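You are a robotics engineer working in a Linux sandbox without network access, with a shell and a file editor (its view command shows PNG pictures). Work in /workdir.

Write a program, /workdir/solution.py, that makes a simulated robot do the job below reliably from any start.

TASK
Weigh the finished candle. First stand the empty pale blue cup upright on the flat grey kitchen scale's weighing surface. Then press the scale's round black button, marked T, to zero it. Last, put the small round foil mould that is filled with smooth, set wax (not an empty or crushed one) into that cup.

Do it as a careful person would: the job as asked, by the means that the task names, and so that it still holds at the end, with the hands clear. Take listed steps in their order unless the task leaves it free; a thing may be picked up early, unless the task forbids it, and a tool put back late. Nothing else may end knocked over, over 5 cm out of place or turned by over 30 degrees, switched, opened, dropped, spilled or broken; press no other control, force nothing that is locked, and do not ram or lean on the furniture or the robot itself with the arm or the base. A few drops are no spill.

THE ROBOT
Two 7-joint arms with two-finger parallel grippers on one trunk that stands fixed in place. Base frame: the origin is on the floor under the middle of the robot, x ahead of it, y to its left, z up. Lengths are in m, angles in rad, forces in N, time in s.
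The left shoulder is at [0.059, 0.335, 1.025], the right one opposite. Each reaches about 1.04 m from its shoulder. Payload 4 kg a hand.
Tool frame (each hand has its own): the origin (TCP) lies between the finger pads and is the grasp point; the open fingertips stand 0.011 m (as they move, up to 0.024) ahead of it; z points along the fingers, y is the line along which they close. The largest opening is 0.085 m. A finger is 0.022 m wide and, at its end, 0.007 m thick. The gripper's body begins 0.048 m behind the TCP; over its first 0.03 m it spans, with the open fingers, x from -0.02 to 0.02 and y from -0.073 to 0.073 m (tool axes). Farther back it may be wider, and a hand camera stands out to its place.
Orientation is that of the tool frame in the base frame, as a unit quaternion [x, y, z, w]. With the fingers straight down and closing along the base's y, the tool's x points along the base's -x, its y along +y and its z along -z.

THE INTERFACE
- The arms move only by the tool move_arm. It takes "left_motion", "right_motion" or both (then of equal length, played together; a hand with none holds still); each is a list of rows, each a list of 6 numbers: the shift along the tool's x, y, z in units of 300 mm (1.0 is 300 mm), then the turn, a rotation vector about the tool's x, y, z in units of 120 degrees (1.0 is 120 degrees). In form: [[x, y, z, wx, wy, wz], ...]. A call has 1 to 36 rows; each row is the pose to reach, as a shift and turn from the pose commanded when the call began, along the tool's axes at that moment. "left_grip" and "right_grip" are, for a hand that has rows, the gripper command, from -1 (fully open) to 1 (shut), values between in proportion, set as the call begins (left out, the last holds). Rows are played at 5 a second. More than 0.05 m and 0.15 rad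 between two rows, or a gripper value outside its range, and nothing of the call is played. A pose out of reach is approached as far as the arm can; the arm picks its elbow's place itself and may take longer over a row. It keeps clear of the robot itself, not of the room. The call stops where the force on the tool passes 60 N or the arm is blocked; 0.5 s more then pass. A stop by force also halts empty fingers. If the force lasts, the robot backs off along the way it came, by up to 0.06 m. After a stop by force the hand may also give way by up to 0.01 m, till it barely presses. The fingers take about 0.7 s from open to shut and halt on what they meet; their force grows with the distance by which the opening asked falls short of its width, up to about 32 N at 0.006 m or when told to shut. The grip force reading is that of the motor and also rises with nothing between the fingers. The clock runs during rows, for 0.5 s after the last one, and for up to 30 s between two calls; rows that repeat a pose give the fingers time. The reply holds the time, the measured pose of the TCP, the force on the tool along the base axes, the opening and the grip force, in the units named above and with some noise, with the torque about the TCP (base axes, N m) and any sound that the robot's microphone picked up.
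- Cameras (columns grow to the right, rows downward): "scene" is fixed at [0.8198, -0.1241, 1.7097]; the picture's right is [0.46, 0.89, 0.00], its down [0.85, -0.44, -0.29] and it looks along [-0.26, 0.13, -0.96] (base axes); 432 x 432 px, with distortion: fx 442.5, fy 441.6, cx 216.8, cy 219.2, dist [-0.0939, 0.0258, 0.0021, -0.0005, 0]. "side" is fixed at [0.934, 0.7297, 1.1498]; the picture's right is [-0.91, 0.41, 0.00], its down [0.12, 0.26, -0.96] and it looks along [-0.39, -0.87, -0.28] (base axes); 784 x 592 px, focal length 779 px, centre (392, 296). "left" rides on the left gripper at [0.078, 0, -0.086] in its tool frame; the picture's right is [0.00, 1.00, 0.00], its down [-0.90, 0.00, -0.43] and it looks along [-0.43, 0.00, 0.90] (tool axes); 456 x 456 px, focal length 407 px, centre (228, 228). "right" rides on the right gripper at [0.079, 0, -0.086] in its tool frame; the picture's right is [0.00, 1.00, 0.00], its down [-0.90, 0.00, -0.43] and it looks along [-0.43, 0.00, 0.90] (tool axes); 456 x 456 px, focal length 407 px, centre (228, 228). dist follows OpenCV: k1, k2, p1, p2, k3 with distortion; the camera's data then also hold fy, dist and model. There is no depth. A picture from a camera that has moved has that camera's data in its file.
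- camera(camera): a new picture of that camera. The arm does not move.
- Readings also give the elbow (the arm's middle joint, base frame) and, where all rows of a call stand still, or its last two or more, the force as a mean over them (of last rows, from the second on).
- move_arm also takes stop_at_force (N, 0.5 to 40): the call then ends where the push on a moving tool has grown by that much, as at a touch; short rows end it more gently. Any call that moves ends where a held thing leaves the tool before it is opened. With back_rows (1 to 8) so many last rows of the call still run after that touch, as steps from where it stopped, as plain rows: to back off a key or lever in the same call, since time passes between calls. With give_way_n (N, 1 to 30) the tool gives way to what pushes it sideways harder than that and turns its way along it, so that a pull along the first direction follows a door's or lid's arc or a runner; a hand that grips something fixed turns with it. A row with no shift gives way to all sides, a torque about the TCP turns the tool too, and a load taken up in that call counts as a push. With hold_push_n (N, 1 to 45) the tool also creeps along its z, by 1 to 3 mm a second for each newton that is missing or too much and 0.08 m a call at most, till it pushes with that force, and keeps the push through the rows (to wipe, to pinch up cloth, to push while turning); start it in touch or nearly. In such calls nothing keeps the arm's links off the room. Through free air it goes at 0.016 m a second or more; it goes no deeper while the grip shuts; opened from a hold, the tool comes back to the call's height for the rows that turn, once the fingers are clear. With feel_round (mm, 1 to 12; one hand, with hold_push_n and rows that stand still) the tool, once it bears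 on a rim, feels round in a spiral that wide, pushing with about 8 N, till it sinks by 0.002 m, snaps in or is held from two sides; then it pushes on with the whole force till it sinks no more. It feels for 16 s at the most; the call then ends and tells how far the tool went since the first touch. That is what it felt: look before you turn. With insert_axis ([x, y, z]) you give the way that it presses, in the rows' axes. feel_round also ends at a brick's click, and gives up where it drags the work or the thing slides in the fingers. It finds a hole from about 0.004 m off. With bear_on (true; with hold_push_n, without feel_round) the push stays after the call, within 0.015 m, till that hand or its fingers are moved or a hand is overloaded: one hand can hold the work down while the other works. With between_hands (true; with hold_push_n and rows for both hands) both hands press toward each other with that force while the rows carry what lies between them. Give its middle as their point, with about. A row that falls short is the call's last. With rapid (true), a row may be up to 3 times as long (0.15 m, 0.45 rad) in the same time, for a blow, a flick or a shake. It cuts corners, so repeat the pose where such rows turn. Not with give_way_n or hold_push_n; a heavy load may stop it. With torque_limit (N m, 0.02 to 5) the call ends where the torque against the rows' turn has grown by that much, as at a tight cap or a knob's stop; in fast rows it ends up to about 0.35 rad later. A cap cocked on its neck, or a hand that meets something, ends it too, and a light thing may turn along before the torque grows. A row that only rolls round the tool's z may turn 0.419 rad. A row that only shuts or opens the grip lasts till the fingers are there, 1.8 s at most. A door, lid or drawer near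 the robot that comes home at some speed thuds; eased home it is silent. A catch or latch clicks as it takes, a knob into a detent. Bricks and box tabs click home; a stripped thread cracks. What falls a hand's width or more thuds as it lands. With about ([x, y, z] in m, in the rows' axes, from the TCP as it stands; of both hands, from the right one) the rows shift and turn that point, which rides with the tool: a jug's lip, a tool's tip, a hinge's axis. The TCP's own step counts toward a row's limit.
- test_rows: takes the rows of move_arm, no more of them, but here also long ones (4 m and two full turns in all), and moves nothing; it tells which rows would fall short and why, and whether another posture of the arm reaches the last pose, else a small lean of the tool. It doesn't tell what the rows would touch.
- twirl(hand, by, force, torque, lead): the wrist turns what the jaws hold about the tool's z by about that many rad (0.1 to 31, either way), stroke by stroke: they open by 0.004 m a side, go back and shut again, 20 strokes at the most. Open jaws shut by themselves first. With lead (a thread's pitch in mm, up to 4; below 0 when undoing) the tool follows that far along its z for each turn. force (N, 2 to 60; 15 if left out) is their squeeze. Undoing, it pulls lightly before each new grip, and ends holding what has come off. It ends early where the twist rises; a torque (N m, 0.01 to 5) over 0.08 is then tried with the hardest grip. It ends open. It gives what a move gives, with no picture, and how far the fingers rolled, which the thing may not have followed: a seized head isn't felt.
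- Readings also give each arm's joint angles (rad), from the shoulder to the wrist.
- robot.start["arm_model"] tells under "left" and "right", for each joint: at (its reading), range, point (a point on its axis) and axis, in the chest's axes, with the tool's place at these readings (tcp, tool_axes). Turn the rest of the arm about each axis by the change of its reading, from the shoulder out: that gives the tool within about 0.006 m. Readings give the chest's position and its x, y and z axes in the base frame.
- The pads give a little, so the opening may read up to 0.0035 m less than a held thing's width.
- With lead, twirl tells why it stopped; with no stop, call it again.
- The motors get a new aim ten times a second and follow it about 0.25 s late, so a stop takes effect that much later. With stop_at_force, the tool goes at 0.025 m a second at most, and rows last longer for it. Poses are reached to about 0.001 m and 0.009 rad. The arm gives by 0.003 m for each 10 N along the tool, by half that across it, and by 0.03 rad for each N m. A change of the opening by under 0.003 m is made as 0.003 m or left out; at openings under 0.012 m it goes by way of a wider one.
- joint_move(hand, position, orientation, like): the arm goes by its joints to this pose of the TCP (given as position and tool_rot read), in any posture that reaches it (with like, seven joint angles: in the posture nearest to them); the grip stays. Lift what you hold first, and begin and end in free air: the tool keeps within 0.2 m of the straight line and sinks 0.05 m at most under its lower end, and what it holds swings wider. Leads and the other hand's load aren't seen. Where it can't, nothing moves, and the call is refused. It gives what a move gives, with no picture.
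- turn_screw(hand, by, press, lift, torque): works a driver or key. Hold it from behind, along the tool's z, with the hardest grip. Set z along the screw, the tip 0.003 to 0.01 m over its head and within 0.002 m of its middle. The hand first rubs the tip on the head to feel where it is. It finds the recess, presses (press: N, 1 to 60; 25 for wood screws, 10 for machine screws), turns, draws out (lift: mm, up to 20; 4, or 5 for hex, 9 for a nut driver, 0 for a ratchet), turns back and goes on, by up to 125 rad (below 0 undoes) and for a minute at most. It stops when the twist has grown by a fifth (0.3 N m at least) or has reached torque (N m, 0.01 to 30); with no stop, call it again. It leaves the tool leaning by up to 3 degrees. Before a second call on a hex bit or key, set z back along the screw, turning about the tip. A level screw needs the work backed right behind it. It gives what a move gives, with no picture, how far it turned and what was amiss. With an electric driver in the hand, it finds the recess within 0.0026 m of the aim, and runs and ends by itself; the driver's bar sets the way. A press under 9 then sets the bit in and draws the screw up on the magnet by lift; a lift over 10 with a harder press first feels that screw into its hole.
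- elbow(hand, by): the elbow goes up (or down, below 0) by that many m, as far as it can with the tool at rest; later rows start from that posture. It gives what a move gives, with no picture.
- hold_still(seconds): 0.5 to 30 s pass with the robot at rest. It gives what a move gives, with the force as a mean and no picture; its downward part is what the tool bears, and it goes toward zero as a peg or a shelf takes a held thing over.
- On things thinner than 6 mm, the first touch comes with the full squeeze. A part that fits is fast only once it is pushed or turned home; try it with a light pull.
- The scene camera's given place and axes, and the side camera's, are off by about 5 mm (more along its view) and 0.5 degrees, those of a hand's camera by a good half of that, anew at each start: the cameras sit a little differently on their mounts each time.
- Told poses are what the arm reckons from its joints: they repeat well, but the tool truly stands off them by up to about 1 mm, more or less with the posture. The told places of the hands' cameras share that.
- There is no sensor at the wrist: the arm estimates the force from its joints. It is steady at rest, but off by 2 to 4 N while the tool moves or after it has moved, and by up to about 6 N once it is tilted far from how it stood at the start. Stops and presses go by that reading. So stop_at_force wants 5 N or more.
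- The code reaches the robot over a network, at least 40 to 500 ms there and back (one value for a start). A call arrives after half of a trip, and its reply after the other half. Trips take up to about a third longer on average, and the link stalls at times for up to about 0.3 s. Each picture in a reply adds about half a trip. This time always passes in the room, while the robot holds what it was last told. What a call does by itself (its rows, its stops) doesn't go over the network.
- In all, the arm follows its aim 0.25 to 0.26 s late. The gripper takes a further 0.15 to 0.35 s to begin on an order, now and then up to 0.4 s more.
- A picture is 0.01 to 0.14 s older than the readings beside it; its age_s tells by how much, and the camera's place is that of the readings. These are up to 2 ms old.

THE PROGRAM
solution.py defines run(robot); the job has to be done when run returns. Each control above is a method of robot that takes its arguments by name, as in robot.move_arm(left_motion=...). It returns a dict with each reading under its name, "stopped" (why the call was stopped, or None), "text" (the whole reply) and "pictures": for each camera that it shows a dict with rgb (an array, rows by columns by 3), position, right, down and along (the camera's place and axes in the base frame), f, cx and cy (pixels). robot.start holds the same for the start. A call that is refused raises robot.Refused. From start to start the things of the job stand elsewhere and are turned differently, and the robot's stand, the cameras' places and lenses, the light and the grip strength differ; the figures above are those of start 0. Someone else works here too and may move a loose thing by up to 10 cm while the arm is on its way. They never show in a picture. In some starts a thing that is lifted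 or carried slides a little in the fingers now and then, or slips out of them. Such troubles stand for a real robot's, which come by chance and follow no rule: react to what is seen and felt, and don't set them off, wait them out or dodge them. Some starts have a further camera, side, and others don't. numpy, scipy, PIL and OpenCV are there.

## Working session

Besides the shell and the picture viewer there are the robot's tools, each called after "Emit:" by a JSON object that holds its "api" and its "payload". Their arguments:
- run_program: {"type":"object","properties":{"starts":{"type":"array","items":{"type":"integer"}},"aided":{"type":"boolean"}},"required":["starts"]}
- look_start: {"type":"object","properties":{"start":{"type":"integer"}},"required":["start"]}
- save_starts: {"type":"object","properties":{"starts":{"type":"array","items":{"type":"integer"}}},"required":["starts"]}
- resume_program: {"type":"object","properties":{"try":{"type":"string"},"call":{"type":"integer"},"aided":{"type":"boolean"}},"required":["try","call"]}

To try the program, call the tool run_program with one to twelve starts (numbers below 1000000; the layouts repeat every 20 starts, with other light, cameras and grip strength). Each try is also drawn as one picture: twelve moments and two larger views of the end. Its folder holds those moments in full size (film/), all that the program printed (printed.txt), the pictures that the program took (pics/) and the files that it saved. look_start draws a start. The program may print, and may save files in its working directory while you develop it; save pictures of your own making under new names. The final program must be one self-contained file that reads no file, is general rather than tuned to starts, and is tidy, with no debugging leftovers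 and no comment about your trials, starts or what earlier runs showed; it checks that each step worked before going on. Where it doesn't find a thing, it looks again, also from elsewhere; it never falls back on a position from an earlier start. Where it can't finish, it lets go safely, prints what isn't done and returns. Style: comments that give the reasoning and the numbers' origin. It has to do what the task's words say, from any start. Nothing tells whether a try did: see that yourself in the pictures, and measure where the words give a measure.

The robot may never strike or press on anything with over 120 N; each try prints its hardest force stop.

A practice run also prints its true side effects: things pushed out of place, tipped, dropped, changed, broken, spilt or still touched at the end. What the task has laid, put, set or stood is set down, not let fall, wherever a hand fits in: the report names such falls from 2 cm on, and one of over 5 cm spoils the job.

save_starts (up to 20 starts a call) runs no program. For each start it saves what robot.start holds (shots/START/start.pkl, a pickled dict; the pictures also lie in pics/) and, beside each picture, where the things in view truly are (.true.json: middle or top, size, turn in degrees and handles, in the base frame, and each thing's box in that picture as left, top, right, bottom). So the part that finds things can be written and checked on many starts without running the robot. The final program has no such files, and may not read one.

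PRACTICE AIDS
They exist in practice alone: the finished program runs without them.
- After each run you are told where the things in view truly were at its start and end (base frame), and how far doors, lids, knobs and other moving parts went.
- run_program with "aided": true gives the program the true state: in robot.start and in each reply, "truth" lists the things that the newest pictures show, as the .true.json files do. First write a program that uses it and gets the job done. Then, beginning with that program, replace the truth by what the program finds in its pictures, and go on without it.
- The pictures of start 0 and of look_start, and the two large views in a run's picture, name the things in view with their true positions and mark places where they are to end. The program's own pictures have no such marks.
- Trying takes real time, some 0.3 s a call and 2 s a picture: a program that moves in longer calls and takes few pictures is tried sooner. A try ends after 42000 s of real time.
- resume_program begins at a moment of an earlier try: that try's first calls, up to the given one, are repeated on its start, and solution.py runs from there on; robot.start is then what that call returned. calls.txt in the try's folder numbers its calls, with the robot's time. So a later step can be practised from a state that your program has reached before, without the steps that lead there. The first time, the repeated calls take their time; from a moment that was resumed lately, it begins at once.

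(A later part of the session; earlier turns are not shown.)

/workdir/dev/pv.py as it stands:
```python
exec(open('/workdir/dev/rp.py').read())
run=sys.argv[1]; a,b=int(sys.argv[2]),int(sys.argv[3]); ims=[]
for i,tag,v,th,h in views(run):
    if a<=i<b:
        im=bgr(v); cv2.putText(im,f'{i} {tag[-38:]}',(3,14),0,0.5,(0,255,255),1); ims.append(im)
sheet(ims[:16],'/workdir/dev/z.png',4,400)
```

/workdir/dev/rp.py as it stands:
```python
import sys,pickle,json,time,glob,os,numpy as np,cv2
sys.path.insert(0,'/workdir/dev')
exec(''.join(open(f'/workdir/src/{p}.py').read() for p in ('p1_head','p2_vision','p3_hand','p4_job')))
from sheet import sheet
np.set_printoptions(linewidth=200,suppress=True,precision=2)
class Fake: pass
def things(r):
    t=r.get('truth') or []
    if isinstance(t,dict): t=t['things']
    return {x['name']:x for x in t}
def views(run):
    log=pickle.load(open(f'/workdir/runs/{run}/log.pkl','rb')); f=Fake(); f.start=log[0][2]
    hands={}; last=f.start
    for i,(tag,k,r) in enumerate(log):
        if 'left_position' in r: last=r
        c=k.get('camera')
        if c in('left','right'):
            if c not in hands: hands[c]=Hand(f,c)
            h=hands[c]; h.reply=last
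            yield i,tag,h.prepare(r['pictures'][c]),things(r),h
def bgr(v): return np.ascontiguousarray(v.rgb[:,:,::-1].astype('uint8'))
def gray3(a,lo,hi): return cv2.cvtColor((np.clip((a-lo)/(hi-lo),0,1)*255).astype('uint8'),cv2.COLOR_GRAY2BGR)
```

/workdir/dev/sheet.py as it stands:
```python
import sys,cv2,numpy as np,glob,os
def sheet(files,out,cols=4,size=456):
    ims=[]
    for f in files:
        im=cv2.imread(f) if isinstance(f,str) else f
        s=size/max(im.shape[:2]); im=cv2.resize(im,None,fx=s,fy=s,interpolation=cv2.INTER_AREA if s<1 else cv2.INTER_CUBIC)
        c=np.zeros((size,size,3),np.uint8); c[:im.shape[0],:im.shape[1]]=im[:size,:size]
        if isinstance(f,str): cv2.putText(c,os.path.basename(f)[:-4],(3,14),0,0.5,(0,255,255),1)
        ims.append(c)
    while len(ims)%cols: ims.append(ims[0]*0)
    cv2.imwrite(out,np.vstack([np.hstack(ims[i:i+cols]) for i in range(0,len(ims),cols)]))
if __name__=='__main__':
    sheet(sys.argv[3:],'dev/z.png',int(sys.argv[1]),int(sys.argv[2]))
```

Emit:
{"api": "run_program", "payload": {"starts": [120,121,122,123,124,125,126,127,128,129,130,131], "aided": true}}

```text
start 120: the program ran to its end; ended at 168 s after 89 calls; force stops 0; side effects: none; picture: runs/031_start120/film.png
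truly, at the start (base frame, m): weighing cup middle [0.806, 0.054, 0.794], turned -39.0 degrees; kitchen scale pan top [0.768, -0.1, 0.782], turned -90.0 degrees; kitchen scale tare button middle [0.664, -0.155, 0.783], slid to -0.0 (shut 0.0, open 0.002); wax-filled foil mould middle [0.728, 0.193, 0.771], turned -158.0 degrees; sponge middle [0.65, -0.33, 0.78]; kitchen scale middle [0.75, -0.1, 0.773], turned -90.0 degrees
truly, at the end (base frame, m): weighing cup middle [0.767, -0.102, 0.812], turned -44.0 degrees; kitchen scale pan top [0.768, -0.1, 0.782], turned -90.0 degrees; kitchen scale tare button middle [0.664, -0.155, 0.783], slid to -0.0 (shut 0.0, open 0.002); wax-filled foil mould middle [0.769, -0.103, 0.793], turned 177.0 degrees; steel spoon middle [0.579, 0.577, 0.769], turned -89.0 degrees
truly, parts that move: kitchen scale tare button slides from 0 (shut) to 2 (open) mm: -0 at the start, -0 to 2 on the way, -0 at the end; upper organiser drawer slides from 0 (shut) to 85 (open) mm: 0 at the start, 0 to 0 on the way, 0 at the end; lower organiser drawer slides from 0 (shut) to 85 (open) mm: 0 at the start, 0 to 0 on the way, 0 at the end
 16 t35.4 stand_cup/carry/go l n8 p[0.8113, 0.0518, 0.8511] F[1.0, -1.1, 0.4] w0.0728 0.0  stopped in row 8 (left hand): the held thing left the tool; the commanded pose 
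Looking again: the move was stopped: stopped in row 8 (left hand): the held thing left the tool; the commanded pose is now the measured one.
 63 t116.7 put_mould/carry/go l n7 p[0.7484, 0.0347, 0.8856] F[0.5, -1.6, -1.3] w0.0364 0.1  stopped in row 5 (left hand): the held thing left the tool; the commanded pos
Looking again: the move was stopped: stopped in row 5 (left hand): the held thing left the tool; the commanded pose is now the measured one.
Done.

start 121: the program ran to its end; ended at 134 s after 73 calls; force stops 0; side effects: none; picture: runs/031_start121/film.png
truly, at the start (base frame, m): weighing cup middle [0.681, 0.292, 0.794], turned 6.0 degrees; kitchen scale pan top [0.718, -0.05, 0.782], turned -90.0 degrees; kitchen scale tare button middle [0.614, -0.105, 0.783], slid to -0.0 (shut 0.0, open 0.002); wax-filled foil mould middle [0.568, 0.192, 0.771], turned 153.0 degrees; foil mould middle [0.614, 0.395, 0.767], turned 58.0 degrees; sponge middle [0.6, -0.28, 0.78]; kitchen scale middle [0.7, -0.05, 0.773], turned -90.0 degrees; foil mould middle [0.691, 0.405, 0.767], turned -81.0 degrees; foil mould middle [0.689, 0.447, 0.767], turned -119.0 degrees
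truly, at the end (base frame, m): weighing cup middle [0.721, -0.049, 0.812], turned 7.0 degrees; kitchen scale pan top [0.718, -0.05, 0.782], turned -90.0 degrees; kitchen scale tare button middle [0.614, -0.105, 0.783], slid to -0.0 (shut 0.0, open 0.002); wax-filled foil mould middle [0.723, -0.05, 0.793], turned 143.0 degrees; steel spoon middle [0.529, 0.627, 0.769], turned -89.0 degrees; foil mould middle [0.614, 0.395, 0.767], turned 58.0 degrees; cooling tray middle [0.62, -0.52, 0.772], turned -94.0 degrees; sponge middle [0.6, -0.28, 0.78]
truly, parts that move: kitchen scale tare button slides from 0 (shut) to 2 (open) mm: -0 at the start, -0 to 2 on the way, -0 at the end; upper organiser drawer slides from 0 (shut) to 85 (open) mm: 0 at the start, 0 to 0 on the way, 0 at the end; lower organiser drawer slides from 0 (shut) to 85 (open) mm: 0 at the start, 0 to 0 on the way, 0 at the end
 17 t36.3 stand_cup/carry/go l n23 p[0.7042, 0.1408, 0.8493] F[0.6, 0.0, 1.7] w0.0737 0.2  stopped in row 10 (left hand): the held thing left the tool; the commanded pose
Looking again: the move was stopped: stopped in row 10 (left hand): the held thing left the tool; the commanded pose is now the measured one.
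Done.

start 122: the program ran to its end; ended at 106 s after 59 calls; force stops 0; side effects: none; picture: runs/031_start122/film.png
truly, at the start (base frame, m): weighing cup middle [0.783, 0.236, 0.794], turned 92.0 degrees; kitchen scale pan top [0.718, -0.05, 0.782], turned -90.0 degrees; kitchen scale tare button middle [0.614, -0.105, 0.783], slid to -0.0 (shut 0.0, open 0.002); wax-filled foil mould middle [0.543, 0.053, 0.771], turned 123.0 degrees; steel spoon middle [0.529, 0.627, 0.769], turned -89.0 degrees; hot plate knob middle [0.511, 0.755, 0.792], turned to 0.0 degrees (shut 0.0, open 240.0); sponge middle [0.6, -0.28, 0.78]; wax pan middle [0.581, 0.842, 0.858], turned 104.0 degrees
truly, at the end (base frame, m): weighing cup middle [0.72, -0.051, 0.812], turned 70.0 degrees; kitchen scale pan top [0.718, -0.05, 0.782], turned -90.0 degrees; kitchen scale tare button middle [0.614, -0.105, 0.783], slid to -0.0 (shut 0.0, open 0.002); wax-filled foil mould middle [0.722, -0.052, 0.793], turned 124.0 degrees; steel spoon middle [0.529, 0.627, 0.769], turned -89.0 degrees; foil mould middle [0.614, 0.395, 0.767], turned 58.0 degrees; cooling tray middle [0.62, -0.52, 0.772], turned -94.0 degrees; sponge middle [0.6, -0.28, 0.78]
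truly, parts that move: kitchen scale tare button slides from 0 (shut) to 2 (open) mm: -0 at the start, -0 to 2 on the way, -0 at the end; hot plate knob turns from 0 (shut) to 240 (open) degrees: 0 at the start, 0 to 0 on the way, 0 at the end; upper organiser drawer slides from 0 (shut) to 85 (open) mm: 0 at the start, 0 to 0 on the way, 0 at the end; lower organiser drawer slides from 0 (shut) to 85 (open) mm: 0 at the start, 0 to 0 on the way, 0 at the end
Done.

start 123: the program ran to its end; ended at 117 s after 67 calls; force stops 0; side effects: none; picture: runs/031_start123/film.png
truly, at the start (base frame, m): weighing cup middle [0.657, 0.268, 0.794], turned -157.0 degrees; kitchen scale pan top [0.718, -0.05, 0.782], turned -90.0 degrees; kitchen scale tare button middle [0.614, -0.105, 0.783], slid to -0.0 (shut 0.0, open 0.002); wax-filled foil mould middle [0.664, 0.111, 0.771], turned -145.0 degrees; foil mould middle [0.614, 0.395, 0.767], turned 58.0 degrees
truly, at the end (base frame, m): weighing cup middle [0.716, -0.049, 0.812], turned 179.0 degrees; kitchen scale pan top [0.718, -0.05, 0.782], turned -90.0 degrees; kitchen scale tare button middle [0.614, -0.105, 0.783], slid to -0.0 (shut 0.0, open 0.002); wax-filled foil mould middle [0.716, -0.051, 0.793], turned -151.0 degrees; steel spoon middle [0.529, 0.627, 0.769], turned -89.0 degrees; cooling tray middle [0.62, -0.52, 0.772], turned -94.0 degrees; foil mould middle [0.614, 0.395, 0.767], turned 58.0 degrees; sponge middle [0.6, -0.28, 0.78]
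truly, parts that move: kitchen scale tare button slides from 0 (shut) to 2 (open) mm: -0 at the start, -0 to 2 on the way, -0 at the end; upper organiser drawer slides from 0 (shut) to 85 (open) mm: 0 at the start, 0 to 0 on the way, 0 at the end; lower organiser drawer slides from 0 (shut) to 85 (open) mm: 0 at the start, 0 to 0 on the way, 0 at the end
Done.

start 124: the program ran to its end; ended at 114 s after 59 calls; force stops 0; side effects: none; picture: runs/031_start124/film.png
truly, at the start (base frame, m): weighing cup middle [0.627, 0.127, 0.794], turned 1.0 degrees; kitchen scale pan top [0.768, -0.1, 0.782], turned -90.0 degrees; kitchen scale tare button middle [0.664, -0.155, 0.783], slid to -0.0 (shut 0.0, open 0.002); wax-filled foil mould middle [0.717, 0.182, 0.771], turned 155.0 degrees; foil mould middle [0.664, 0.345, 0.767], turned 58.0 degrees; sponge middle [0.65, -0.33, 0.78]
truly, at the end (base frame, m): weighing cup middle [0.769, -0.101, 0.812], turned -11.0 degrees; kitchen scale pan top [0.768, -0.1, 0.782], turned -90.0 degrees; kitchen scale tare button middle [0.664, -0.155, 0.783], slid to -0.0 (shut 0.0, open 0.002); wax-filled foil mould middle [0.771, -0.103, 0.793], turned 142.0 degrees; steel spoon middle [0.579, 0.577, 0.769], turned -89.0 degrees
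truly, parts that move: kitchen scale tare button slides from 0 (shut) to 2 (open) mm: -0 at the start, -0 to 2 on the way, -0 at the end; upper organiser drawer slides from 0 (shut) to 85 (open) mm: 0 at the start, 0 to 0 on the way, 0 at the end; lower organiser drawer slides from 0 (shut) to 85 (open) mm: 0 at the start, 0 to 0 on the way, 0 at the end
Done.

start 125: the program ran to its end; ended at 125 s after 76 calls; force stops 0; side effects: none; picture: runs/031_start125/film.png
truly, at the start (base frame, m): weighing cup middle [0.642, 0.162, 0.794], turned 14.0 degrees; kitchen scale pan top [0.718, -0.05, 0.782], turned -90.0 degrees; kitchen scale tare button middle [0.614, -0.105, 0.783], slid to -0.0 (shut 0.0, open 0.002); wax-filled foil mould middle [0.586, 0.302, 0.771], turned 178.0 degrees; foil mould middle [0.614, 0.395, 0.767], turned 58.0 degrees; foil mould middle [0.691, 0.405, 0.767], turned -81.0 degrees; foil mould middle [0.689, 0.447, 0.767], turned -119.0 degrees; sponge middle [0.6, -0.28, 0.78]; kitchen scale middle [0.7, -0.05, 0.773], turned -90.0 degrees; foil mould middle [0.727, 0.464, 0.767], turned 138.0 degrees
truly, at the end (base frame, m): weighing cup middle [0.715, -0.048, 0.812], turned 13.0 degrees; kitchen scale pan top [0.718, -0.05, 0.782], turned -90.0 degrees; kitchen scale tare button middle [0.614, -0.105, 0.783], slid to -0.0 (shut 0.0, open 0.002); wax-filled foil mould middle [0.716, -0.051, 0.793], turned 139.0 degrees; steel spoon middle [0.529, 0.627, 0.769], turned -89.0 degrees; foil mould middle [0.614, 0.395, 0.767], turned 58.0 degrees; cooling tray middle [0.62, -0.52, 0.772], turned -94.0 degrees; sponge middle [0.6, -0.28, 0.78]
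truly, parts that move: kitchen scale tare button slides from 0 (shut) to 2 (open) mm: -0 at the start, -0 to 2 on the way, -0 at the end; upper organiser drawer slides from 0 (shut) to 85 (open) mm: 0 at the start, 0 to 0 on the way, 0 at the end; lower organiser drawer slides from 0 (shut) to 85 (open) mm: 0 at the start, 0 to 0 on the way, 0 at the end
 49 t78.3 put_mould/carry/go l n17 p[0.6159, 0.2111, 0.8232] F[-0.5, 1.4, 1.8] w0.0365 0.1  stopped in row 7 (left hand): the held thing left the tool; the commanded pose
Looking again: the move was stopped: stopped in row 7 (left hand): the held thing left the tool; the commanded pose is now the measured one.
Done.

start 126: the program ran to its end; ended at 127 s after 67 calls; force stops 0; side effects: none; picture: runs/031_start126/film.png
truly, at the start (base frame, m): weighing cup middle [0.63, 0.187, 0.794], turned 110.0 degrees; kitchen scale pan top [0.718, -0.05, 0.782], turned -90.0 degrees; kitchen scale tare button middle [0.614, -0.105, 0.783], slid to -0.0 (shut 0.0, open 0.002); wax-filled foil mould middle [0.783, 0.141, 0.771], turned -97.0 degrees; foil mould middle [0.614, 0.395, 0.767], turned 58.0 degrees; sponge middle [0.6, -0.28, 0.78]; kitchen scale middle [0.7, -0.05, 0.773], turned -90.0 degrees; foil mould middle [0.691, 0.405, 0.767], turned -81.0 degrees; foil mould middle [0.689, 0.447, 0.767], turned -119.0 degrees
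truly, at the end (base frame, m): weighing cup middle [0.717, -0.051, 0.812], turned 101.0 degrees; kitchen scale pan top [0.718, -0.05, 0.782], turned -90.0 degrees; kitchen scale tare button middle [0.614, -0.105, 0.783], slid to -0.0 (shut 0.0, open 0.002); wax-filled foil mould middle [0.72, -0.052, 0.793], turned -110.0 degrees; steel spoon middle [0.529, 0.627, 0.769], turned -89.0 degrees; foil mould middle [0.614, 0.395, 0.767], turned 58.0 degrees; cooling tray middle [0.62, -0.52, 0.772], turned -94.0 degrees; sponge middle [0.6, -0.28, 0.78]
truly, parts that move: kitchen scale tare button slides from 0 (shut) to 2 (open) mm: -0 at the start, -0 to 2 on the way, -0 at the end; upper organiser drawer slides from 0 (shut) to 85 (open) mm: 0 at the start, 0 to 0 on the way, 0 at the end; lower organiser drawer slides from 0 (shut) to 85 (open) mm: 0 at the start, 0 to 0 on the way, 0 at the end
Looking again: the cup has been moved.
Done.

start 127: the program ran to its end; ended at 124 s after 61 calls; force stops 0; side effects: none; picture: runs/031_start127/film.png
truly, at the start (base frame, m): weighing cup middle [0.627, 0.244, 0.794], turned 3.0 degrees; kitchen scale pan top [0.768, -0.05, 0.782], turned -90.0 degrees; kitchen scale tare button middle [0.664, -0.105, 0.783], slid to -0.0 (shut 0.0, open 0.002); wax-filled foil mould middle [0.777, 0.24, 0.771], turned -157.0 degrees; foil mould middle [0.664, 0.395, 0.767], turned 58.0 degrees; sponge middle [0.65, -0.28, 0.78]; kitchen scale middle [0.75, -0.05, 0.773], turned -90.0 degrees; foil mould middle [0.741, 0.405, 0.767], turned -81.0 degrees; foil mould middle [0.739, 0.447, 0.767], turned -119.0 degrees
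truly, at the end (base frame, m): weighing cup middle [0.769, -0.05, 0.812], turned -16.0 degrees; kitchen scale pan top [0.768, -0.05, 0.782], turned -90.0 degrees; kitchen scale tare button middle [0.664, -0.105, 0.783], slid to -0.0 (shut 0.0, open 0.002); wax-filled foil mould middle [0.771, -0.051, 0.793], turned 176.0 degrees
truly, parts that move: kitchen scale tare button slides from 0 (shut) to 2 (open) mm: -0 at the start, -0 to 2 on the way, -0 at the end; upper organiser drawer slides from 0 (shut) to 85 (open) mm: 0 at the start, 0 to 0 on the way, 0 at the end; lower organiser drawer slides from 0 (shut) to 85 (open) mm: 0 at the start, 0 to 0 on the way, 0 at the end
Done.

start 128: the program ran to its end; ended at 109 s after 61 calls; force stops 0; side effects: none; picture: runs/031_start128/film.png
truly, at the start (base frame, m): weighing cup middle [0.803, 0.312, 0.794], turned 130.0 degrees; kitchen scale pan top [0.768, 0.0, 0.782], turned -90.0 degrees; kitchen scale tare button middle [0.664, -0.055, 0.783], slid to -0.0 (shut 0.0, open 0.002); wax-filled foil mould middle [0.589, 0.165, 0.771], turned 69.0 degrees; sponge middle [0.65, -0.23, 0.78]; foil mould middle [0.664, 0.445, 0.767], turned 58.0 degrees
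truly, at the end (base frame, m): weighing cup middle [0.77, -0.001, 0.812], turned 107.0 degrees; kitchen scale pan top [0.768, 0.0, 0.782], turned -90.0 degrees; kitchen scale tare button middle [0.664, -0.055, 0.783], slid to -0.0 (shut 0.0, open 0.002); wax-filled foil mould middle [0.771, -0.002, 0.793], turned 58.0 degrees
truly, parts that move: kitchen scale tare button slides from 0 (shut) to 2 (open) mm: -0 at the start, -0 to 2 on the way, -0 at the end; upper organiser drawer slides from 0 (shut) to 85 (open) mm: 0 at the start, 0 to 0 on the way, 0 at the end; lower organiser drawer slides from 0 (shut) to 85 (open) mm: 0 at the start, 0 to 0 on the way, 0 at the end
Done.

start 129: the program ran to its end; ended at 152 s after 93 calls; force stops 0; side effects: none; picture: runs/031_start129/film.png
truly, at the start (base frame, m): weighing cup middle [0.584, 0.249, 0.794], turned 178.0 degrees; kitchen scale pan top [0.718, -0.1, 0.782], turned -90.0 degrees; kitchen scale tare button middle [0.614, -0.155, 0.783], slid to -0.0 (shut 0.0, open 0.002); wax-filled foil mould middle [0.702, 0.156, 0.771], turned -150.0 degrees; kitchen scale middle [0.7, -0.1, 0.773], turned -90.0 degrees; sponge middle [0.6, -0.33, 0.78]; foil mould middle [0.614, 0.345, 0.767], turned 58.0 degrees
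truly, at the end (base frame, m): weighing cup middle [0.719, -0.102, 0.812], turned 154.0 degrees; kitchen scale pan top [0.718, -0.1, 0.782], turned -90.0 degrees; kitchen scale tare button middle [0.614, -0.155, 0.783], slid to -0.0 (shut 0.0, open 0.002); wax-filled foil mould middle [0.722, -0.104, 0.793], turned -169.0 degrees; steel spoon middle [0.529, 0.577, 0.769], turned -89.0 degrees; sponge middle [0.6, -0.33, 0.78]; hot plate knob middle [0.511, 0.705, 0.792], turned to 0.0 degrees (shut 0.0, open 240.0); foil mould middle [0.614, 0.345, 0.767], turned 58.0 degrees; cooling tray middle [0.62, -0.57, 0.772], turned -94.0 degrees
truly, parts that move: kitchen scale tare button slides from 0 (shut) to 2 (open) mm: -0 at the start, -0 to 1.9 on the way, -0 at the end; hot plate knob turns from 0 (shut) to 240 (open) degrees: 0 at the start, 0 to 0 on the way, 0 at the end; upper organiser drawer slides from 0 (shut) to 85 (open) mm: 0 at the start, 0 to 0 on the way, 0 at the end; lower organiser drawer slides from 0 (shut) to 85 (open) mm: 0 at the start, 0 to 0 on the way, 0 at the end
Looking again: the scale isn't zeroed.
Done.

start 130: the program ran to its end; ended at 121 s after 59 calls; force stops 0; side effects: none; picture: runs/031_start130/film.png
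truly, at the start (base frame, m): weighing cup middle [0.749, 0.111, 0.794], turned 178.0 degrees; kitchen scale pan top [0.718, -0.1, 0.782], turned -90.0 degrees; kitchen scale tare button middle [0.614, -0.155, 0.783], slid to -0.0 (shut 0.0, open 0.002); wax-filled foil mould middle [0.53, 0.093, 0.771], turned 168.0 degrees; foil mould middle [0.614, 0.345, 0.767], turned 58.0 degrees; foil mould middle [0.691, 0.355, 0.767], turned -81.0 degrees; foil mould middle [0.689, 0.397, 0.767], turned -119.0 degrees; sponge middle [0.6, -0.33, 0.78]; foil mould middle [0.727, 0.414, 0.767], turned 138.0 degrees; kitchen scale middle [0.7, -0.1, 0.773], turned -90.0 degrees; foil mould middle [0.672, 0.505, 0.767], turned -69.0 degrees; foil mould middle [0.748, 0.45, 0.767], turned 19.0 degrees; foil mould middle [0.716, 0.491, 0.767], turned 56.0 degrees; foil mould middle [0.649, 0.551, 0.767], turned 129.0 degrees; steel spoon middle [0.529, 0.577, 0.769], turned -89.0 degrees; tabbed wick middle [0.8, 0.38, 0.765], turned 155.0 degrees
truly, at the end (base frame, m): weighing cup middle [0.718, -0.099, 0.812], turned 162.0 degrees; kitchen scale pan top [0.718, -0.1, 0.782], turned -90.0 degrees; kitchen scale tare button middle [0.614, -0.155, 0.783], slid to -0.0 (shut 0.0, open 0.002); wax-filled foil mould middle [0.721, -0.101, 0.793], turned 154.0 degrees; steel spoon middle [0.529, 0.577, 0.769], turned -89.0 degrees; sponge middle [0.6, -0.33, 0.78]; hot plate knob middle [0.511, 0.705, 0.792], turned to 0.0 degrees (shut 0.0, open 240.0); foil mould middle [0.614, 0.345, 0.767], turned 58.0 degrees; cooling tray middle [0.62, -0.57, 0.772], turned -94.0 degrees
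truly, parts that move: kitchen scale tare button slides from 0 (shut) to 2 (open) mm: -0 at the start, -0 to 2 on the way, -0 at the end; hot plate knob turns from 0 (shut) to 240 (open) degrees: 0 at the start, 0 to 0 on the way, 0 at the end; upper organiser drawer slides from 0 (shut) to 85 (open) mm: 0 at the start, 0 to 0 on the way, 0 at the end; lower organiser drawer slides from 0 (shut) to 85 (open) mm: 0 at the start, 0 to 0 on the way, 0 at the end
Done.

start 131: the program ran to its end; ended at 111 s after 60 calls; force stops 0; side effects: none; picture: runs/031_start131/film.png
truly, at the start (base frame, m): weighing cup middle [0.711, 0.262, 0.794], turned -92.0 degrees; kitchen scale pan top [0.718, -0.05, 0.782], turned -90.0 degrees; kitchen scale tare button middle [0.614, -0.105, 0.783], slid to -0.0 (shut 0.0, open 0.002); wax-filled foil mould middle [0.712, 0.114, 0.771], turned 130.0 degrees; foil mould middle [0.614, 0.395, 0.767], turned 58.0 degrees; sponge middle [0.6, -0.28, 0.78]; kitchen scale middle [0.7, -0.05, 0.773], turned -90.0 degrees; foil mould middle [0.691, 0.405, 0.767], turned -81.0 degrees; foil mould middle [0.689, 0.447, 0.767], turned -119.0 degrees; foil mould middle [0.727, 0.464, 0.767], turned 138.0 degrees
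truly, at the end (base frame, m): weighing cup middle [0.718, -0.052, 0.812], turned -116.0 degrees; kitchen scale pan top [0.718, -0.05, 0.782], turned -90.0 degrees; kitchen scale tare button middle [0.614, -0.105, 0.783], slid to -0.0 (shut 0.0, open 0.002); wax-filled foil mould middle [0.719, -0.052, 0.793], turned 124.0 degrees; steel spoon middle [0.529, 0.627, 0.769], turned -89.0 degrees; foil mould middle [0.614, 0.395, 0.767], turned 58.0 degrees; cooling tray middle [0.62, -0.52, 0.772], turned -94.0 degrees; sponge middle [0.6, -0.28, 0.78]
truly, parts that move: kitchen scale tare button slides from 0 (shut) to 2 (open) mm: -0 at the start, -0 to 2 on the way, -0 at the end; upper organiser drawer slides from 0 (shut) to 85 (open) mm: 0 at the start, 0 to 0 on the way, 0 at the end; lower organiser drawer slides from 0 (shut) to 85 (open) mm: 0 at the start, 0 to 0 on the way, 0 at the end
Done.
```

```bash
cd /workdir && grep -v "roughness\|see_scale" runs/031_start129/trace.txt | sed -n '/press_tare/,/put_mould/p' | cut -c1-140 | sed 's/press_tare\///' | head -80; python dev/pv.py 031_start129 20 80
```

```text
 24 t50.1 go l n10 p[0.597, -0.1414, 0.8557] F[-0.1, 0.9, 1.5] w0.0851 0.1   
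 25 look camera {'camera': 'left'} ('weighing', [0.655, -0.077, 0.812], 0) ('wax-fill', [0.702, 0.156, 0.771], 0)
       see_button [ 0.614  -0.1559  0.7846]
 26 t52.2 grip l n3 p[0.5974, -0.1416, 0.8553] F[-0.4, 0.3, -0.7] w0.0 16.7 ask 0.0000  
 27 t54.2 go l n7 p[0.6127, -0.1543, 0.8135] F[-2.4, 0.0, -2.0] w0.0 17.5   
 28 t55.0 nudge l n1 p[0.6127, -0.1545, 0.8124] F[-2.0, -1.1, -1.3] w0.0 17.4   
 29 t55.7 nudge l n1 p[0.6128, -0.1544, 0.8115] F[-2.7, -0.7, -0.5] w0.0 17.0   
 30 t56.5 nudge l n1 p[0.6127, -0.1543, 0.8106] F[-1.9, -0.2, 0.0] w0.0 10.9   
 31 t57.3 nudge l n1 p[0.6127, -0.1543, 0.8106] F[-2.2, 0.2, 1.1] w0.0 10.7   
 32 t58.1 nudge l n1 p[0.6128, -0.1545, 0.8097] F[-1.9, 0.2, 2.3] w0.0 10.8   click
 33 t58.8 nudge l n1 p[0.6128, -0.1544, 0.8088] F[-1.8, 1.3, 4.5] w0.0 10.4   
 34 t60.6 go l n6 p[0.6129, -0.1551, 0.8259] F[-2.8, -0.1, -1.8] w0.0 16.6   
 35 t62.8 back_off/go l n8 p[0.5905, -0.135, 0.8893] F[0.2, -1.5, -2.2] w0.0 16.5   
 36 t65.2 inspect/views_of_scale/look_from_above/go l n9 p[0.6528, -0.083, 1.0388] F[-2.0, 0.1, -2.1] w0.0851 0.2 ask 0.0850  
 37 inspect/views_of_scale/look_from_above/look camera {'camera': 'left'} ('weighing', [0.656, -0.081, 0.812], 0) ('wax-fill', [0
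       see_button [ 0.6138 -0.1559  0.7832]
       see_cup [ 0.6556 -0.0814  0.8432]
Looking again: the scale isn't zeroed.
 38 t66.5 inspect/views_of_scale/look_from_above/go l n3 p[0.6535, -0.0827, 1.0397] F[-1.0, 0.2, -1.3] w0.0851 0.0 ask 0.0850  
 39 inspect/views_of_scale/look_from_above/look camera {'camera': 'left'} ('weighing', [0.656, -0.081, 0.812], 0) ('wax-fill', [0.702, 0.156
       see_button [ 0.6138 -0.1562  0.7831]
       see_cup [ 0.6556 -0.0818  0.8433]
 40 t68.0 stand_cup/pick/find/look_from_above/go l n4 p[0.6886, -0.0828, 1.0512] F[-2.3, -0.3, -1.3] w0.0851 0.1 ask 0.0850  
 41 stand_cup/pick/find/look_from_above/look camera {'camera': 'left'} ('weighing', [0.656, -0.081, 0.812], 0) ('wax-fill', [0.702, 0.156, 0
       see_cup [ 0.6558 -0.0818  0.8454]
 42 t70.6 stand_cup/pick/go l n9 p[0.6383, -0.0702, 0.8912] F[-1.3, -0.4, -1.2] w0.0851 0.1 ask 0.0850  
 43 stand_cup/pick/look camera {'camera': 'left'} ('weighing', [0.656, -0.081, 0.812], 0) ('wax-fill', [0.702, 0.156, 0.771], 0)
       see_cup [ 0.6558 -0.0813  0.8418]
 44 t72.5 stand_cup/pick/go l n6 p[0.6477, -0.0758, 0.8625] F[-0.8, 1.6, -1.3] w0.0851 0.0 ask 0.0850  
 45 stand_cup/pick/look camera {'camera': 'left'} ('weighing', [0.656, -0.081, 0.812], 0) ('wax-fill', [0.702, 0.156, 0.771], 0)
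       see_cup [ 0.6561 -0.0812  0.8416]
 46 t75.0 stand_cup/pick/go l n7 p[0.6598, -0.0831, 0.8327] F[-0.5, 0.7, -0.9] w0.0851 0.0   
 47 stand_cup/pick/look camera {'camera': 'left'} ('weighing', [0.656, -0.081, 0.812], 0) ('wax-fill', [0.702, 0.156, 0.771], 0)
       see_cup [ 0.656  -0.0811  0.8407]
 48 t76.9 stand_cup/pick/grip l n3 p[0.6602, -0.0835, 0.8336] F[-0.5, 0.1, 1.9] w0.0771 6.5 ask 0.0730  
 49 t78.5 stand_cup/carry/go l n5 p[0.6603, -0.0838, 0.848] F[-2.4, 1.6, -1.9] w0.0768 6.0   
 50 t80.3 stand_cup/carry/go l n6 p[0.7223, -0.1037, 0.8496] F[-2.5, 0.8, 0.1] w0.0768 6.1   
 51 stand_cup/look camera {'camera': 'left'} ('weighing', [0.718, -0.101, 0.828], 1) ('wax-fill', [0.702, 0.156, 0.771], 0)
       scale_is_at True
 52 t82.8 stand_cup l n9 p[0.7221, -0.1039, 0.8337] F[-1.1, 1.4, 1.6] w0.0771 6.7   
 53 t84.3 stand_cup/grip l n3 p[0.722, -0.1037, 0.8319] F[-0.7, 0.8, 0.1] w0.0851 0.1 ask 0.0850  
 54 t86.7 stand_cup/back_off/go l n9 p[0.697, -0.0871, 0.8954] F[-0.1, -0.7, -3.0] w0.0851 0.1   
 55 t88.9 inspect/views_of_scale/look_from_above/go l n8 p[0.653, -0.0842, 1.0397] F[-0.6, 1.4, -2.6] w0.0851 0.0 ask 0.0850  
 56 inspect/views_of_scale/look_from_above/look camera {'camera': 'left'} ('weighing', [0.718, -0.101, 0.812], 0) ('wax-fill', [0.702, 0.156
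       see_button [ 0.6138 -0.1557  0.783 ]
       see_cup [ 0.7179 -0.1017  0.8427]
       reads_zero True
 57 t91.6 go l n10 p[0.596, -0.1417, 0.8548] F[0.3, 0.0, -0.4] w0.0851 0.1   
 58 look camera {'camera': 'left'} ('weighing', [0.718, -0.101, 0.812], 0) ('wax-fill', [0.702, 0.156, 0.771], 0)
       see_button [ 0.6143 -0.1559  0.7846]
 59 t93.9 grip l n3 p[0.596, -0.1417, 0.855] F[0.2, 0.1, -0.3] w0.0 16.8 ask 0.0000  
 60 t95.9 go l n7 p[0.6133, -0.1541, 0.8133] F[-2.7, -0.8, -0.3] w0.0 17.2   
 61 t96.7 nudge l n1 p[0.6135, -0.1548, 0.8122] F[-2.2, -0.3, -0.7] w0.0 17.1   
 62 t97.5 nudge l n1 p[0.6136, -0.1549, 0.8112] F[-1.3, 0.2, 0.1] w0.0 17.1   
 63 t98.5 nudge l n1 p[0.6137, -0.1549, 0.8105] F[-0.6, -0.2, 1.2] w0.0 11.7   
 64 t99.3 nudge l n1 p[0.6133, -0.1545, 0.8104] F[-1.4, -0.7, 2.3] w0.0 10.6   
 65 t100.0 nudge l n1 p[0.6134, -0.1549, 0.8096] F[-1.7, -2.0, 4.2] w0.0 10.9   click
 66 t100.8 nudge l n1 p[0.6135, -0.1548, 0.8085] F[-2.5, -1.0, 5.6] w0.0 11.3   
 67 t102.6 go l n6 p[0.6137, -0.1543, 0.8254] F[-1.1, 0.7, -1.1] w0.0 16.6   
 68 t104.8 back_off/go l n8 p[0.5915, -0.135, 0.8895] F[-1.6, 0.8, -1.8] w0.0 17.1   
 69 t107.1 inspect/views_of_scale/look_from_above/go l n9 p[0.6523, -0.0821, 1.0378] F[-1.5, -1.1, -1.9] w0.0851 0.0 ask 0.0850  
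 70 inspect/views_of_scale/look_from_above/look camera {'camera': 'left'} ('weighing', [0.718, -0.101, 0.812], 0) ('wax-fill', [0
       see_button [ 0.6136 -0.1561  0.7831]
       see_cup [ 0.7177 -0.1019  0.8426]
       reads_zero True
 71 t110.3 put_mould/pick/find/look_from_above/go l n12 p[0.6591, 0.1702, 0.9821] F[-1.0, -0.3, -1.3] w0.0851 0.1 ask 0.0850  
```

```bash
cd /workdir && cat > dev/moves2.py <<'EOF'
exec(open('/workdir/dev/rp.py').read())
n=0
for p in sorted(glob.glob('runs/*/log.pkl')):
    run=p.split('/')[1]
    if int(run[:3])<8 or int(run[:3]) in (13,14,15,16,17,18,19,20,22,23,24): continue
    log=pickle.load(open(p,'rb')); last={}; lp=None; n+=1
    for i,(tag,k,r) in enumerate(log):
        if not isinstance(r,dict): continue
        th=things(r)
        for nm,t in th.items():
            if 'centre' not in t: continue
            c=np.array(t['centre'])
            if nm=='foil mould' or 'wick' in nm: continue
            if nm in last and np.linalg.norm(c-last[nm][0])>0.02 and not any('carry' in log[j][0] or 'let_go' in log[j][0] for j in range(last[nm][1]+1,i+1)):
                print(run,nm[:8],last[nm][1],'->',i,tag[-28:],'t',r.get('clock'),last[nm][0],c,'d',round(np.linalg.norm(c-last[nm][0]),3),'hand',r.get('left_position') or lp)
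            last[nm]=(c,i)
        lp=r.get('left_position') or lp
print(n)
EOF
python dev/moves2.py 2>&1 | cut -c1-190; python dev/pv.py 031_start129 22 40
```

```text
008_start1 wax-fill 49 -> 50 put_mould/pick/go t 86.4 [0.57 0.19 0.77] [0.56 0.14 0.77] d 0.056 hand [0.5592, 0.1956, 0.7917]
008_start1 wax-fill 77 -> 78 put_mould/grip t 126.5 [ 0.72 -0.05  0.81] [ 0.72 -0.05  0.79] d 0.021 hand [0.7172, -0.0478, 0.8357]
008_start2 wax-fill 61 -> 62 put_mould/grip t 109.4 [ 0.72 -0.06  0.81] [ 0.72 -0.05  0.79] d 0.02 hand [0.716, -0.0499, 0.8357]
008_start3 weighing 10 -> 11 stand_cup/pick/go t 30.9 [0.66 0.27 0.79] [0.61 0.19 0.79] d 0.086 hand [0.6369, 0.2709, 0.8711]
008_start3 wax-fill 70 -> 71 put_mould/grip t 121.8 [ 0.72 -0.05  0.81] [ 0.72 -0.05  0.79] d 0.021 hand [0.7165, -0.0487, 0.838]
009_start0 wax-fill 75 -> 76 put_mould/grip t 124.1 [ 0.77 -0.1   0.81] [ 0.77 -0.1   0.79] d 0.021 hand [0.7668, -0.0983, 0.8382]
009_start10 weighing 8 -> 9 stand_cup/pick/go t 25.6 [0.75 0.11 0.79] [0.67 0.15 0.79] d 0.084 hand [0.7287, 0.1165, 0.8691]
009_start10 wax-fill 69 -> 70 put_mould/grip t 141.3 [ 0.72 -0.11  0.81] [ 0.73 -0.1   0.79] d 0.02 hand [0.7167, -0.1008, 0.8376]
009_start5 wax-fill 63 -> 64 put_mould/grip t 106.3 [ 0.72 -0.05  0.82] [ 0.72 -0.05  0.79] d 0.028 hand [0.7159, -0.0491, 0.8421]
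009_start6 wax-fill 91 -> 92 put_mould/grip t 143.4 [ 0.73 -0.06  0.82] [ 0.73 -0.06  0.79] d 0.027 hand [0.7195, -0.0509, 0.8418]
009_start7 wax-fill 55 -> 56 put_mould/grip t 96.1 [ 0.78 -0.05  0.81] [ 0.78 -0.06  0.79] d 0.021 hand [0.7679, -0.0491, 0.8354]
009_start8 wax-fill 58 -> 59 put_mould/grip t 97.0 [ 0.77 -0.    0.82] [ 0.77 -0.    0.79] d 0.023 hand [0.7641, 0.0012, 0.8364]
009_start9 wax-fill 41 -> 42 put_mould/pick/go t 80.5 [0.7  0.16 0.77] [0.65 0.14 0.77] d 0.054 hand [0.668, 0.1632, 0.8472]
009_start9 wax-fill 68 -> 69 put_mould/grip t 123.3 [ 0.72 -0.11  0.82] [ 0.72 -0.11  0.79] d 0.023 hand [0.7151, -0.1022, 0.8393]
010_start4 wax-fill 59 -> 60 put_mould/grip t 103.1 [ 0.77 -0.1   0.82] [ 0.77 -0.1   0.79] d 0.023 hand [0.7667, -0.1003, 0.837]
010_start6 wax-fill 60 -> 61 put_mould/grip t 97.3 [ 0.72 -0.05  0.82] [ 0.72 -0.05  0.79] d 0.024 hand [0.72, -0.0489, 0.8393]
012_start11 weighing 8 -> 9 stand_cup/pick/go t 25.4 [0.71 0.26 0.79] [0.64 0.31 0.79] d 0.084 hand [0.6896, 0.2644, 0.8696]
012_start11 wax-fill 68 -> 69 put_mould/grip t 129.7 [ 0.72 -0.05  0.82] [ 0.72 -0.05  0.79] d 0.023 hand [0.7153, -0.0508, 0.8378]
012_start13 wax-fill 59 -> 60 put_mould/grip t 107.1 [ 0.72 -0.05  0.82] [ 0.72 -0.05  0.79] d 0.026 hand [0.7171, -0.0489, 0.8385]
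012_start14 weighing 8 -> 9 stand_cup/pick/go t 24.7 [0.82 0.24 0.79] [0.76 0.23 0.79] d 0.059 hand [0.7987, 0.24, 0.8711]
012_start14 wax-fill 69 -> 70 put_mould/grip t 123.5 [ 0.77 -0.05  0.82] [ 0.77 -0.05  0.79] d 0.024 hand [0.7659, -0.0509, 0.8375]
012_start15 wax-fill 60 -> 61 put_mould/grip t 95.4 [ 0.72 -0.1   0.82] [ 0.72 -0.1   0.79] d 0.024 hand [0.7178, -0.1006, 0.8384]
012_start16 weighing 8 -> 9 stand_cup/pick/go t 26.6 [0.6  0.23 0.79] [0.68 0.2  0.79] d 0.088 hand [0.5776, 0.2354, 0.8696]
012_start16 wax-fill 65 -> 66 put_mould/grip t 117.9 [ 0.77 -0.05  0.82] [ 0.77 -0.05  0.79] d 0.025 hand [0.7668, -0.0509, 0.8374]
012_start17 wax-fill 74 -> 75 put_mould/grip t 138.7 [ 0.72 -0.    0.82] [ 0.72 -0.    0.79] d 0.024 hand [0.7171, -0.0002, 0.8368]
012_start18 wax-fill 62 -> 63 put_mould/grip t 120.3 [ 0.72 -0.1   0.82] [ 0.72 -0.1   0.79] d 0.024 hand [0.7172, -0.1, 0.838]
012_start20 wax-fill 61 -> 62 put_mould/grip t 111.0 [ 0.77 -0.1   0.81] [ 0.77 -0.1   0.79] d 0.022 hand [0.7675, -0.1017, 0.8375]
012_start21 weighing 8 -> 9 stand_cup/pick/go t 25.1 [0.68 0.29 0.79] [0.59 0.31 0.79] d 0.089 hand [0.6589, 0.2923, 0.8692]
012_start21 wax-fill 69 -> 70 put_mould/grip t 126.1 [ 0.72 -0.05  0.82] [ 0.72 -0.06  0.79] d 0.025 hand [0.7162, -0.0517, 0.8379]
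021_start100 wax-fill 43 -> 44 put_mould/pick/go t 78.7 [0.73 0.19 0.77] [0.8  0.23 0.77] d 0.082 hand [0.7162, 0.1956, 0.8088]
021_start100 wax-fill 68 -> 69 ut_mould/release_in_cup/grip t 122.1 [ 0.77 -0.1   0.82] [ 0.77 -0.1   0.79] d 0.029 hand [0.7704, -0.1012, 0.8388]
021_start101 wax-fill 53 -> 54 ut_mould/release_in_cup/grip t 95.6 [ 0.72 -0.05  0.82] [ 0.72 -0.05  0.79] d 0.026 hand [0.7168, -0.0518, 0.8383]
021_start102 wax-fill 52 -> 53 ut_mould/release_in_cup/grip t 92.1 [ 0.72 -0.05  0.83] [ 0.72 -0.05  0.79] d 0.037 hand [0.719, -0.0483, 0.8379]
021_start103 wax-fill 57 -> 58 ut_mould/release_in_cup/grip t 95.3 [ 0.72 -0.05  0.82] [ 0.72 -0.05  0.79] d 0.027 hand [0.7168, -0.049, 0.8418]
021_start104 weighing 8 -> 9 stand_cup/pick/go t 27.8 [0.63 0.13 0.79] [0.62 0.06 0.79] d 0.064 hand [0.6066, 0.1343, 0.8697]
021_start104 wax-fill 62 -> 63 ut_mould/release_in_cup/grip t 126.6 [ 0.77 -0.1   0.82] [ 0.77 -0.1   0.79] d 0.026 hand [0.7658, -0.0999, 0.838]
021_start105 wax-fill 54 -> 55 ut_mould/release_in_cup/grip t 98.0 [ 0.72 -0.05  0.82] [ 0.72 -0.05  0.79] d 0.025 hand [0.7166, -0.0501, 0.8386]
021_start106 wax-fill 53 -> 54 ut_mould/release_in_cup/grip t 92.8 [ 0.72 -0.05  0.82] [ 0.72 -0.05  0.79] d 0.026 hand [0.717, -0.048, 0.8376]
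021_start107 weighing 8 -> 9 stand_cup/pick/go t 25.1 [0.63 0.24 0.79] [0.67 0.21 0.79] d 0.06 hand [0.6066, 0.2468, 0.8698]
021_start107 wax-fill 60 -> 61 ut_mould/release_in_cup/grip t 115.0 [ 0.77 -0.05  0.82] [ 0.77 -0.05  0.79] d 0.026 hand [0.7665, -0.0522, 0.8379]
021_start108 wax-fill 68 -> 69 ut_mould/release_in_cup/grip t 128.6 [ 0.77 -0.    0.82] [ 0.77 -0.    0.79] d 0.025 hand [0.7662, -0.0013, 0.8381]
021_start109 wax-fill 53 -> 54 ut_mould/release_in_cup/grip t 91.1 [ 0.72 -0.1   0.82] [ 0.72 -0.11  0.79] d 0.026 hand [0.717, -0.1021, 0.8383]
021_start110 wax-fill 55 -> 56 ut_mould/release_in_cup/grip t 89.2 [ 0.72 -0.1   0.82] [ 0.72 -0.1   0.79] d 0.026 hand [0.7173, -0.0972, 0.8389]
021_start111 wax-fill 56 -> 57 ut_mould/release_in_cup/grip t 91.0 [ 0.72 -0.05  0.82] [ 0.72 -0.05  0.79] d 0.028 hand [0.7194, -0.0481, 0.8411]
025_start0 weighing 8 -> 9 stand_cup/pick/go t 23.9 [0.81 0.05 0.79] [0.86 0.08 0.79] d 0.062 hand [0.7862, 0.062, 0.8705]
025_start0 wax-fill 61 -> 62 ut_mould/release_in_cup/grip t 105.0 [ 0.77 -0.1   0.82] [ 0.77 -0.1   0.79] d 0.025 hand [0.7682, -0.0999, 0.8391]
025_start112 wax-fill 54 -> 55 ut_mould/release_in_cup/grip t 95.4 [ 0.77 -0.05  0.82] [ 0.77 -0.05  0.79] d 0.026 hand [0.7658, -0.0487, 0.8378]
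025_start113 wax-fill 67 -> 68 ut_mould/release_in_cup/grip t 110.7 [ 0.72 -0.05  0.82] [ 0.72 -0.05  0.79] d 0.025 hand [0.7193, -0.047, 0.8372]
025_start114 wax-fill 57 -> 58 ut_mould/release_in_cup/grip t 99.5 [ 0.77 -0.05  0.82] [ 0.77 -0.05  0.79] d 0.026 hand [0.7657, -0.0506, 0.842]
025_start116 wax-fill 55 -> 56 ut_mould/release_in_cup/grip t 97.0 [ 0.77 -0.05  0.82] [ 0.77 -0.05  0.79] d 0.026 hand [0.7688, -0.051, 0.8365]
025_start118 wax-fill 53 -> 54 ut_mould/release_in_cup/grip t 96.1 [ 0.72 -0.1   0.82] [ 0.72 -0.1   0.79] d 0.025 hand [0.7197, -0.0994, 0.8383]
025_start119 wax-fill 70 -> 71 ut_mould/release_in_cup/grip t 122.9 [ 0.77 -0.05  0.82] [ 0.77 -0.05  0.79] d 0.027 hand [0.7683, -0.0491, 0.8381]
025_start12 wax-fill 53 -> 54 ut_mould/release_in_cup/grip t 99.5 [ 0.77 -0.05  0.82] [ 0.77 -0.05  0.79] d 0.025 hand [0.769, -0.0484, 0.8378]
025_start17 wax-fill 56 -> 57 ut_mould/release_in_cup/grip t 108.9 [ 0.72 -0.    0.82] [ 0.72 -0.    0.79] d 0.026 hand [0.7151, -0.0004, 0.8385]
025_start4 wax-fill 53 -> 54 ut_mould/release_in_cup/grip t 95.4 [ 0.77 -0.1   0.82] [ 0.77 -0.1   0.79] d 0.026 hand [0.7671, -0.102, 0.8382]
025_start6 wax-fill 59 -> 60 ut_mould/release_in_cup/grip t 94.9 [ 0.72 -0.05  0.82] [ 0.72 -0.05  0.79] d 0.025 hand [0.7187, -0.0484, 0.8425]
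030_start1004 wax-fill 60 -> 61 ut_mould/release_in_cup/grip t 118.7 [ 0.77 -0.1   0.82] [ 0.77 -0.1   0.79] d 0.026 hand [0.7701, -0.0976, 0.8375]
030_start1007 wax-fill 54 -> 55 ut_mould/release_in_cup/grip t 112.1 [ 0.77 -0.05  0.82] [ 0.77 -0.05  0.79] d 0.026 hand [0.7697, -0.0487, 0.8384]
030_start1032 wax-fill 76 -> 77 ut_mould/release_in_cup/grip t 168.3 [ 0.77 -0.05  0.82] [ 0.77 -0.05  0.79] d 0.026 hand [0.767, -0.0491, 0.8385]
030_start1040 weighing 8 -> 9 stand_cup/pick/go t 22.8 [0.81 0.05 0.79] [0.86 0.07 0.79] d 0.053 hand [0.7874, 0.0611, 0.869]
030_start1040 wax-fill 60 -> 61 ut_mould/release_in_cup/grip t 96.9 [ 0.77 -0.1   0.82] [ 0.77 -0.1   0.79] d 0.031 hand [0.7687, -0.0989, 0.8387]
030_start1048 wax-fill 54 -> 55 ut_mould/release_in_cup/grip t 96.9 [0.77 0.   0.82] [ 0.77 -0.    0.79] d 0.026 hand [0.7675, 0.0023, 0.837]
030_start1062 wax-fill 55 -> 56 ut_mould/release_in_cup/grip t 96.5 [ 0.72 -0.05  0.82] [ 0.72 -0.05  0.79] d 0.026 hand [0.718, -0.0491, 0.8384]
030_start1079 weighing 8 -> 9 stand_cup/pick/go t 24.1 [0.7  0.21 0.79] [0.72 0.16 0.79] d 0.057 hand [0.682, 0.2179, 0.8703]
030_start1079 wax-fill 62 -> 63 ut_mould/release_in_cup/grip t 102.6 [ 0.77 -0.05  0.82] [ 0.77 -0.05  0.79] d 0.025 hand [0.7673, -0.0512, 0.8383]
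030_start115 wax-fill 60 -> 61 ut_mould/release_in_cup/grip t 105.7 [ 0.72 -0.1   0.82] [ 0.72 -0.1   0.79] d 0.028 hand [0.7167, -0.0994, 0.8419]
031_start120 wax-fill 83 -> 84 ut_mould/release_in_cup/grip t 154.4 [ 0.77 -0.1   0.82] [ 0.77 -0.1   0.79] d 0.026 hand [0.7673, -0.1023, 0.8411]
031_start121 wax-fill 67 -> 68 ut_mould/release_in_cup/grip t 121.3 [ 0.72 -0.05  0.82] [ 0.72 -0.05  0.79] d 0.026 hand [0.7207, -0.0474, 0.839]
031_start122 wax-fill 53 -> 54 ut_mould/release_in_cup/grip t 93.4 [ 0.72 -0.05  0.82] [ 0.72 -0.05  0.79] d 0.025 hand [0.7188, -0.0505, 0.8363]
031_start123 wax-fill 61 -> 62 ut_mould/release_in_cup/grip t 104.6 [ 0.72 -0.05  0.81] [ 0.72 -0.05  0.79] d 0.022 hand [0.7126, -0.0468, 0.8407]
031_start124 wax-fill 53 -> 54 ut_mould/release_in_cup/grip t 99.9 [ 0.77 -0.1   0.82] [ 0.77 -0.1   0.79] d 0.026 hand [0.768, -0.1002, 0.8383]
031_start125 wax-fill 70 -> 71 ut_mould/release_in_cup/grip t 113.2 [ 0.72 -0.05  0.82] [ 0.72 -0.05  0.79] d 0.026 hand [0.7141, -0.0473, 0.8381]
031_start126 weighing 8 -> 9 stand_cup/pick/go t 24.6 [0.63 0.19 0.79] [0.63 0.12 0.79] d 0.069 hand [0.6074, 0.1916, 0.8708]
031_start126 wax-fill 61 -> 62 ut_mould/release_in_cup/grip t 113.9 [ 0.72 -0.05  0.82] [ 0.72 -0.05  0.79] d 0.026 hand [0.7161, -0.0506, 0.8402]
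031_start127 wax-fill 55 -> 56 ut_mould/release_in_cup/grip t 110.5 [ 0.77 -0.05  0.82] [ 0.77 -0.05  0.79] d 0.026 hand [0.7678, -0.0499, 0.8379]
031_start128 wax-fill 55 -> 56 ut_mould/release_in_cup/grip t 96.0 [ 0.77 -0.    0.82] [ 0.77 -0.    0.79] d 0.025 hand [0.7684, -0.0004, 0.8378]
031_start129 weighing 23 -> 24 press_tare/go t 50.1 [ 0.72 -0.1   0.81] [ 0.66 -0.08  0.81] d 0.066 hand [0.597, -0.1414, 0.8557]
031_start129 wax-fill 87 -> 88 ut_mould/release_in_cup/grip t 139.3 [ 0.72 -0.1   0.82] [ 0.72 -0.1   0.79] d 0.026 hand [0.7173, -0.1014, 0.8378]
031_start130 wax-fill 53 -> 54 ut_mould/release_in_cup/grip t 106.6 [ 0.72 -0.1   0.82] [ 0.72 -0.1   0.79] d 0.028 hand [0.7181, -0.0977, 0.8383]
031_start131 wax-fill 54 -> 55 ut_mould/release_in_cup/grip t 97.7 [ 0.72 -0.05  0.82] [ 0.72 -0.05  0.79] d 0.025 hand [0.7155, -0.0522, 0.8384]
67
```

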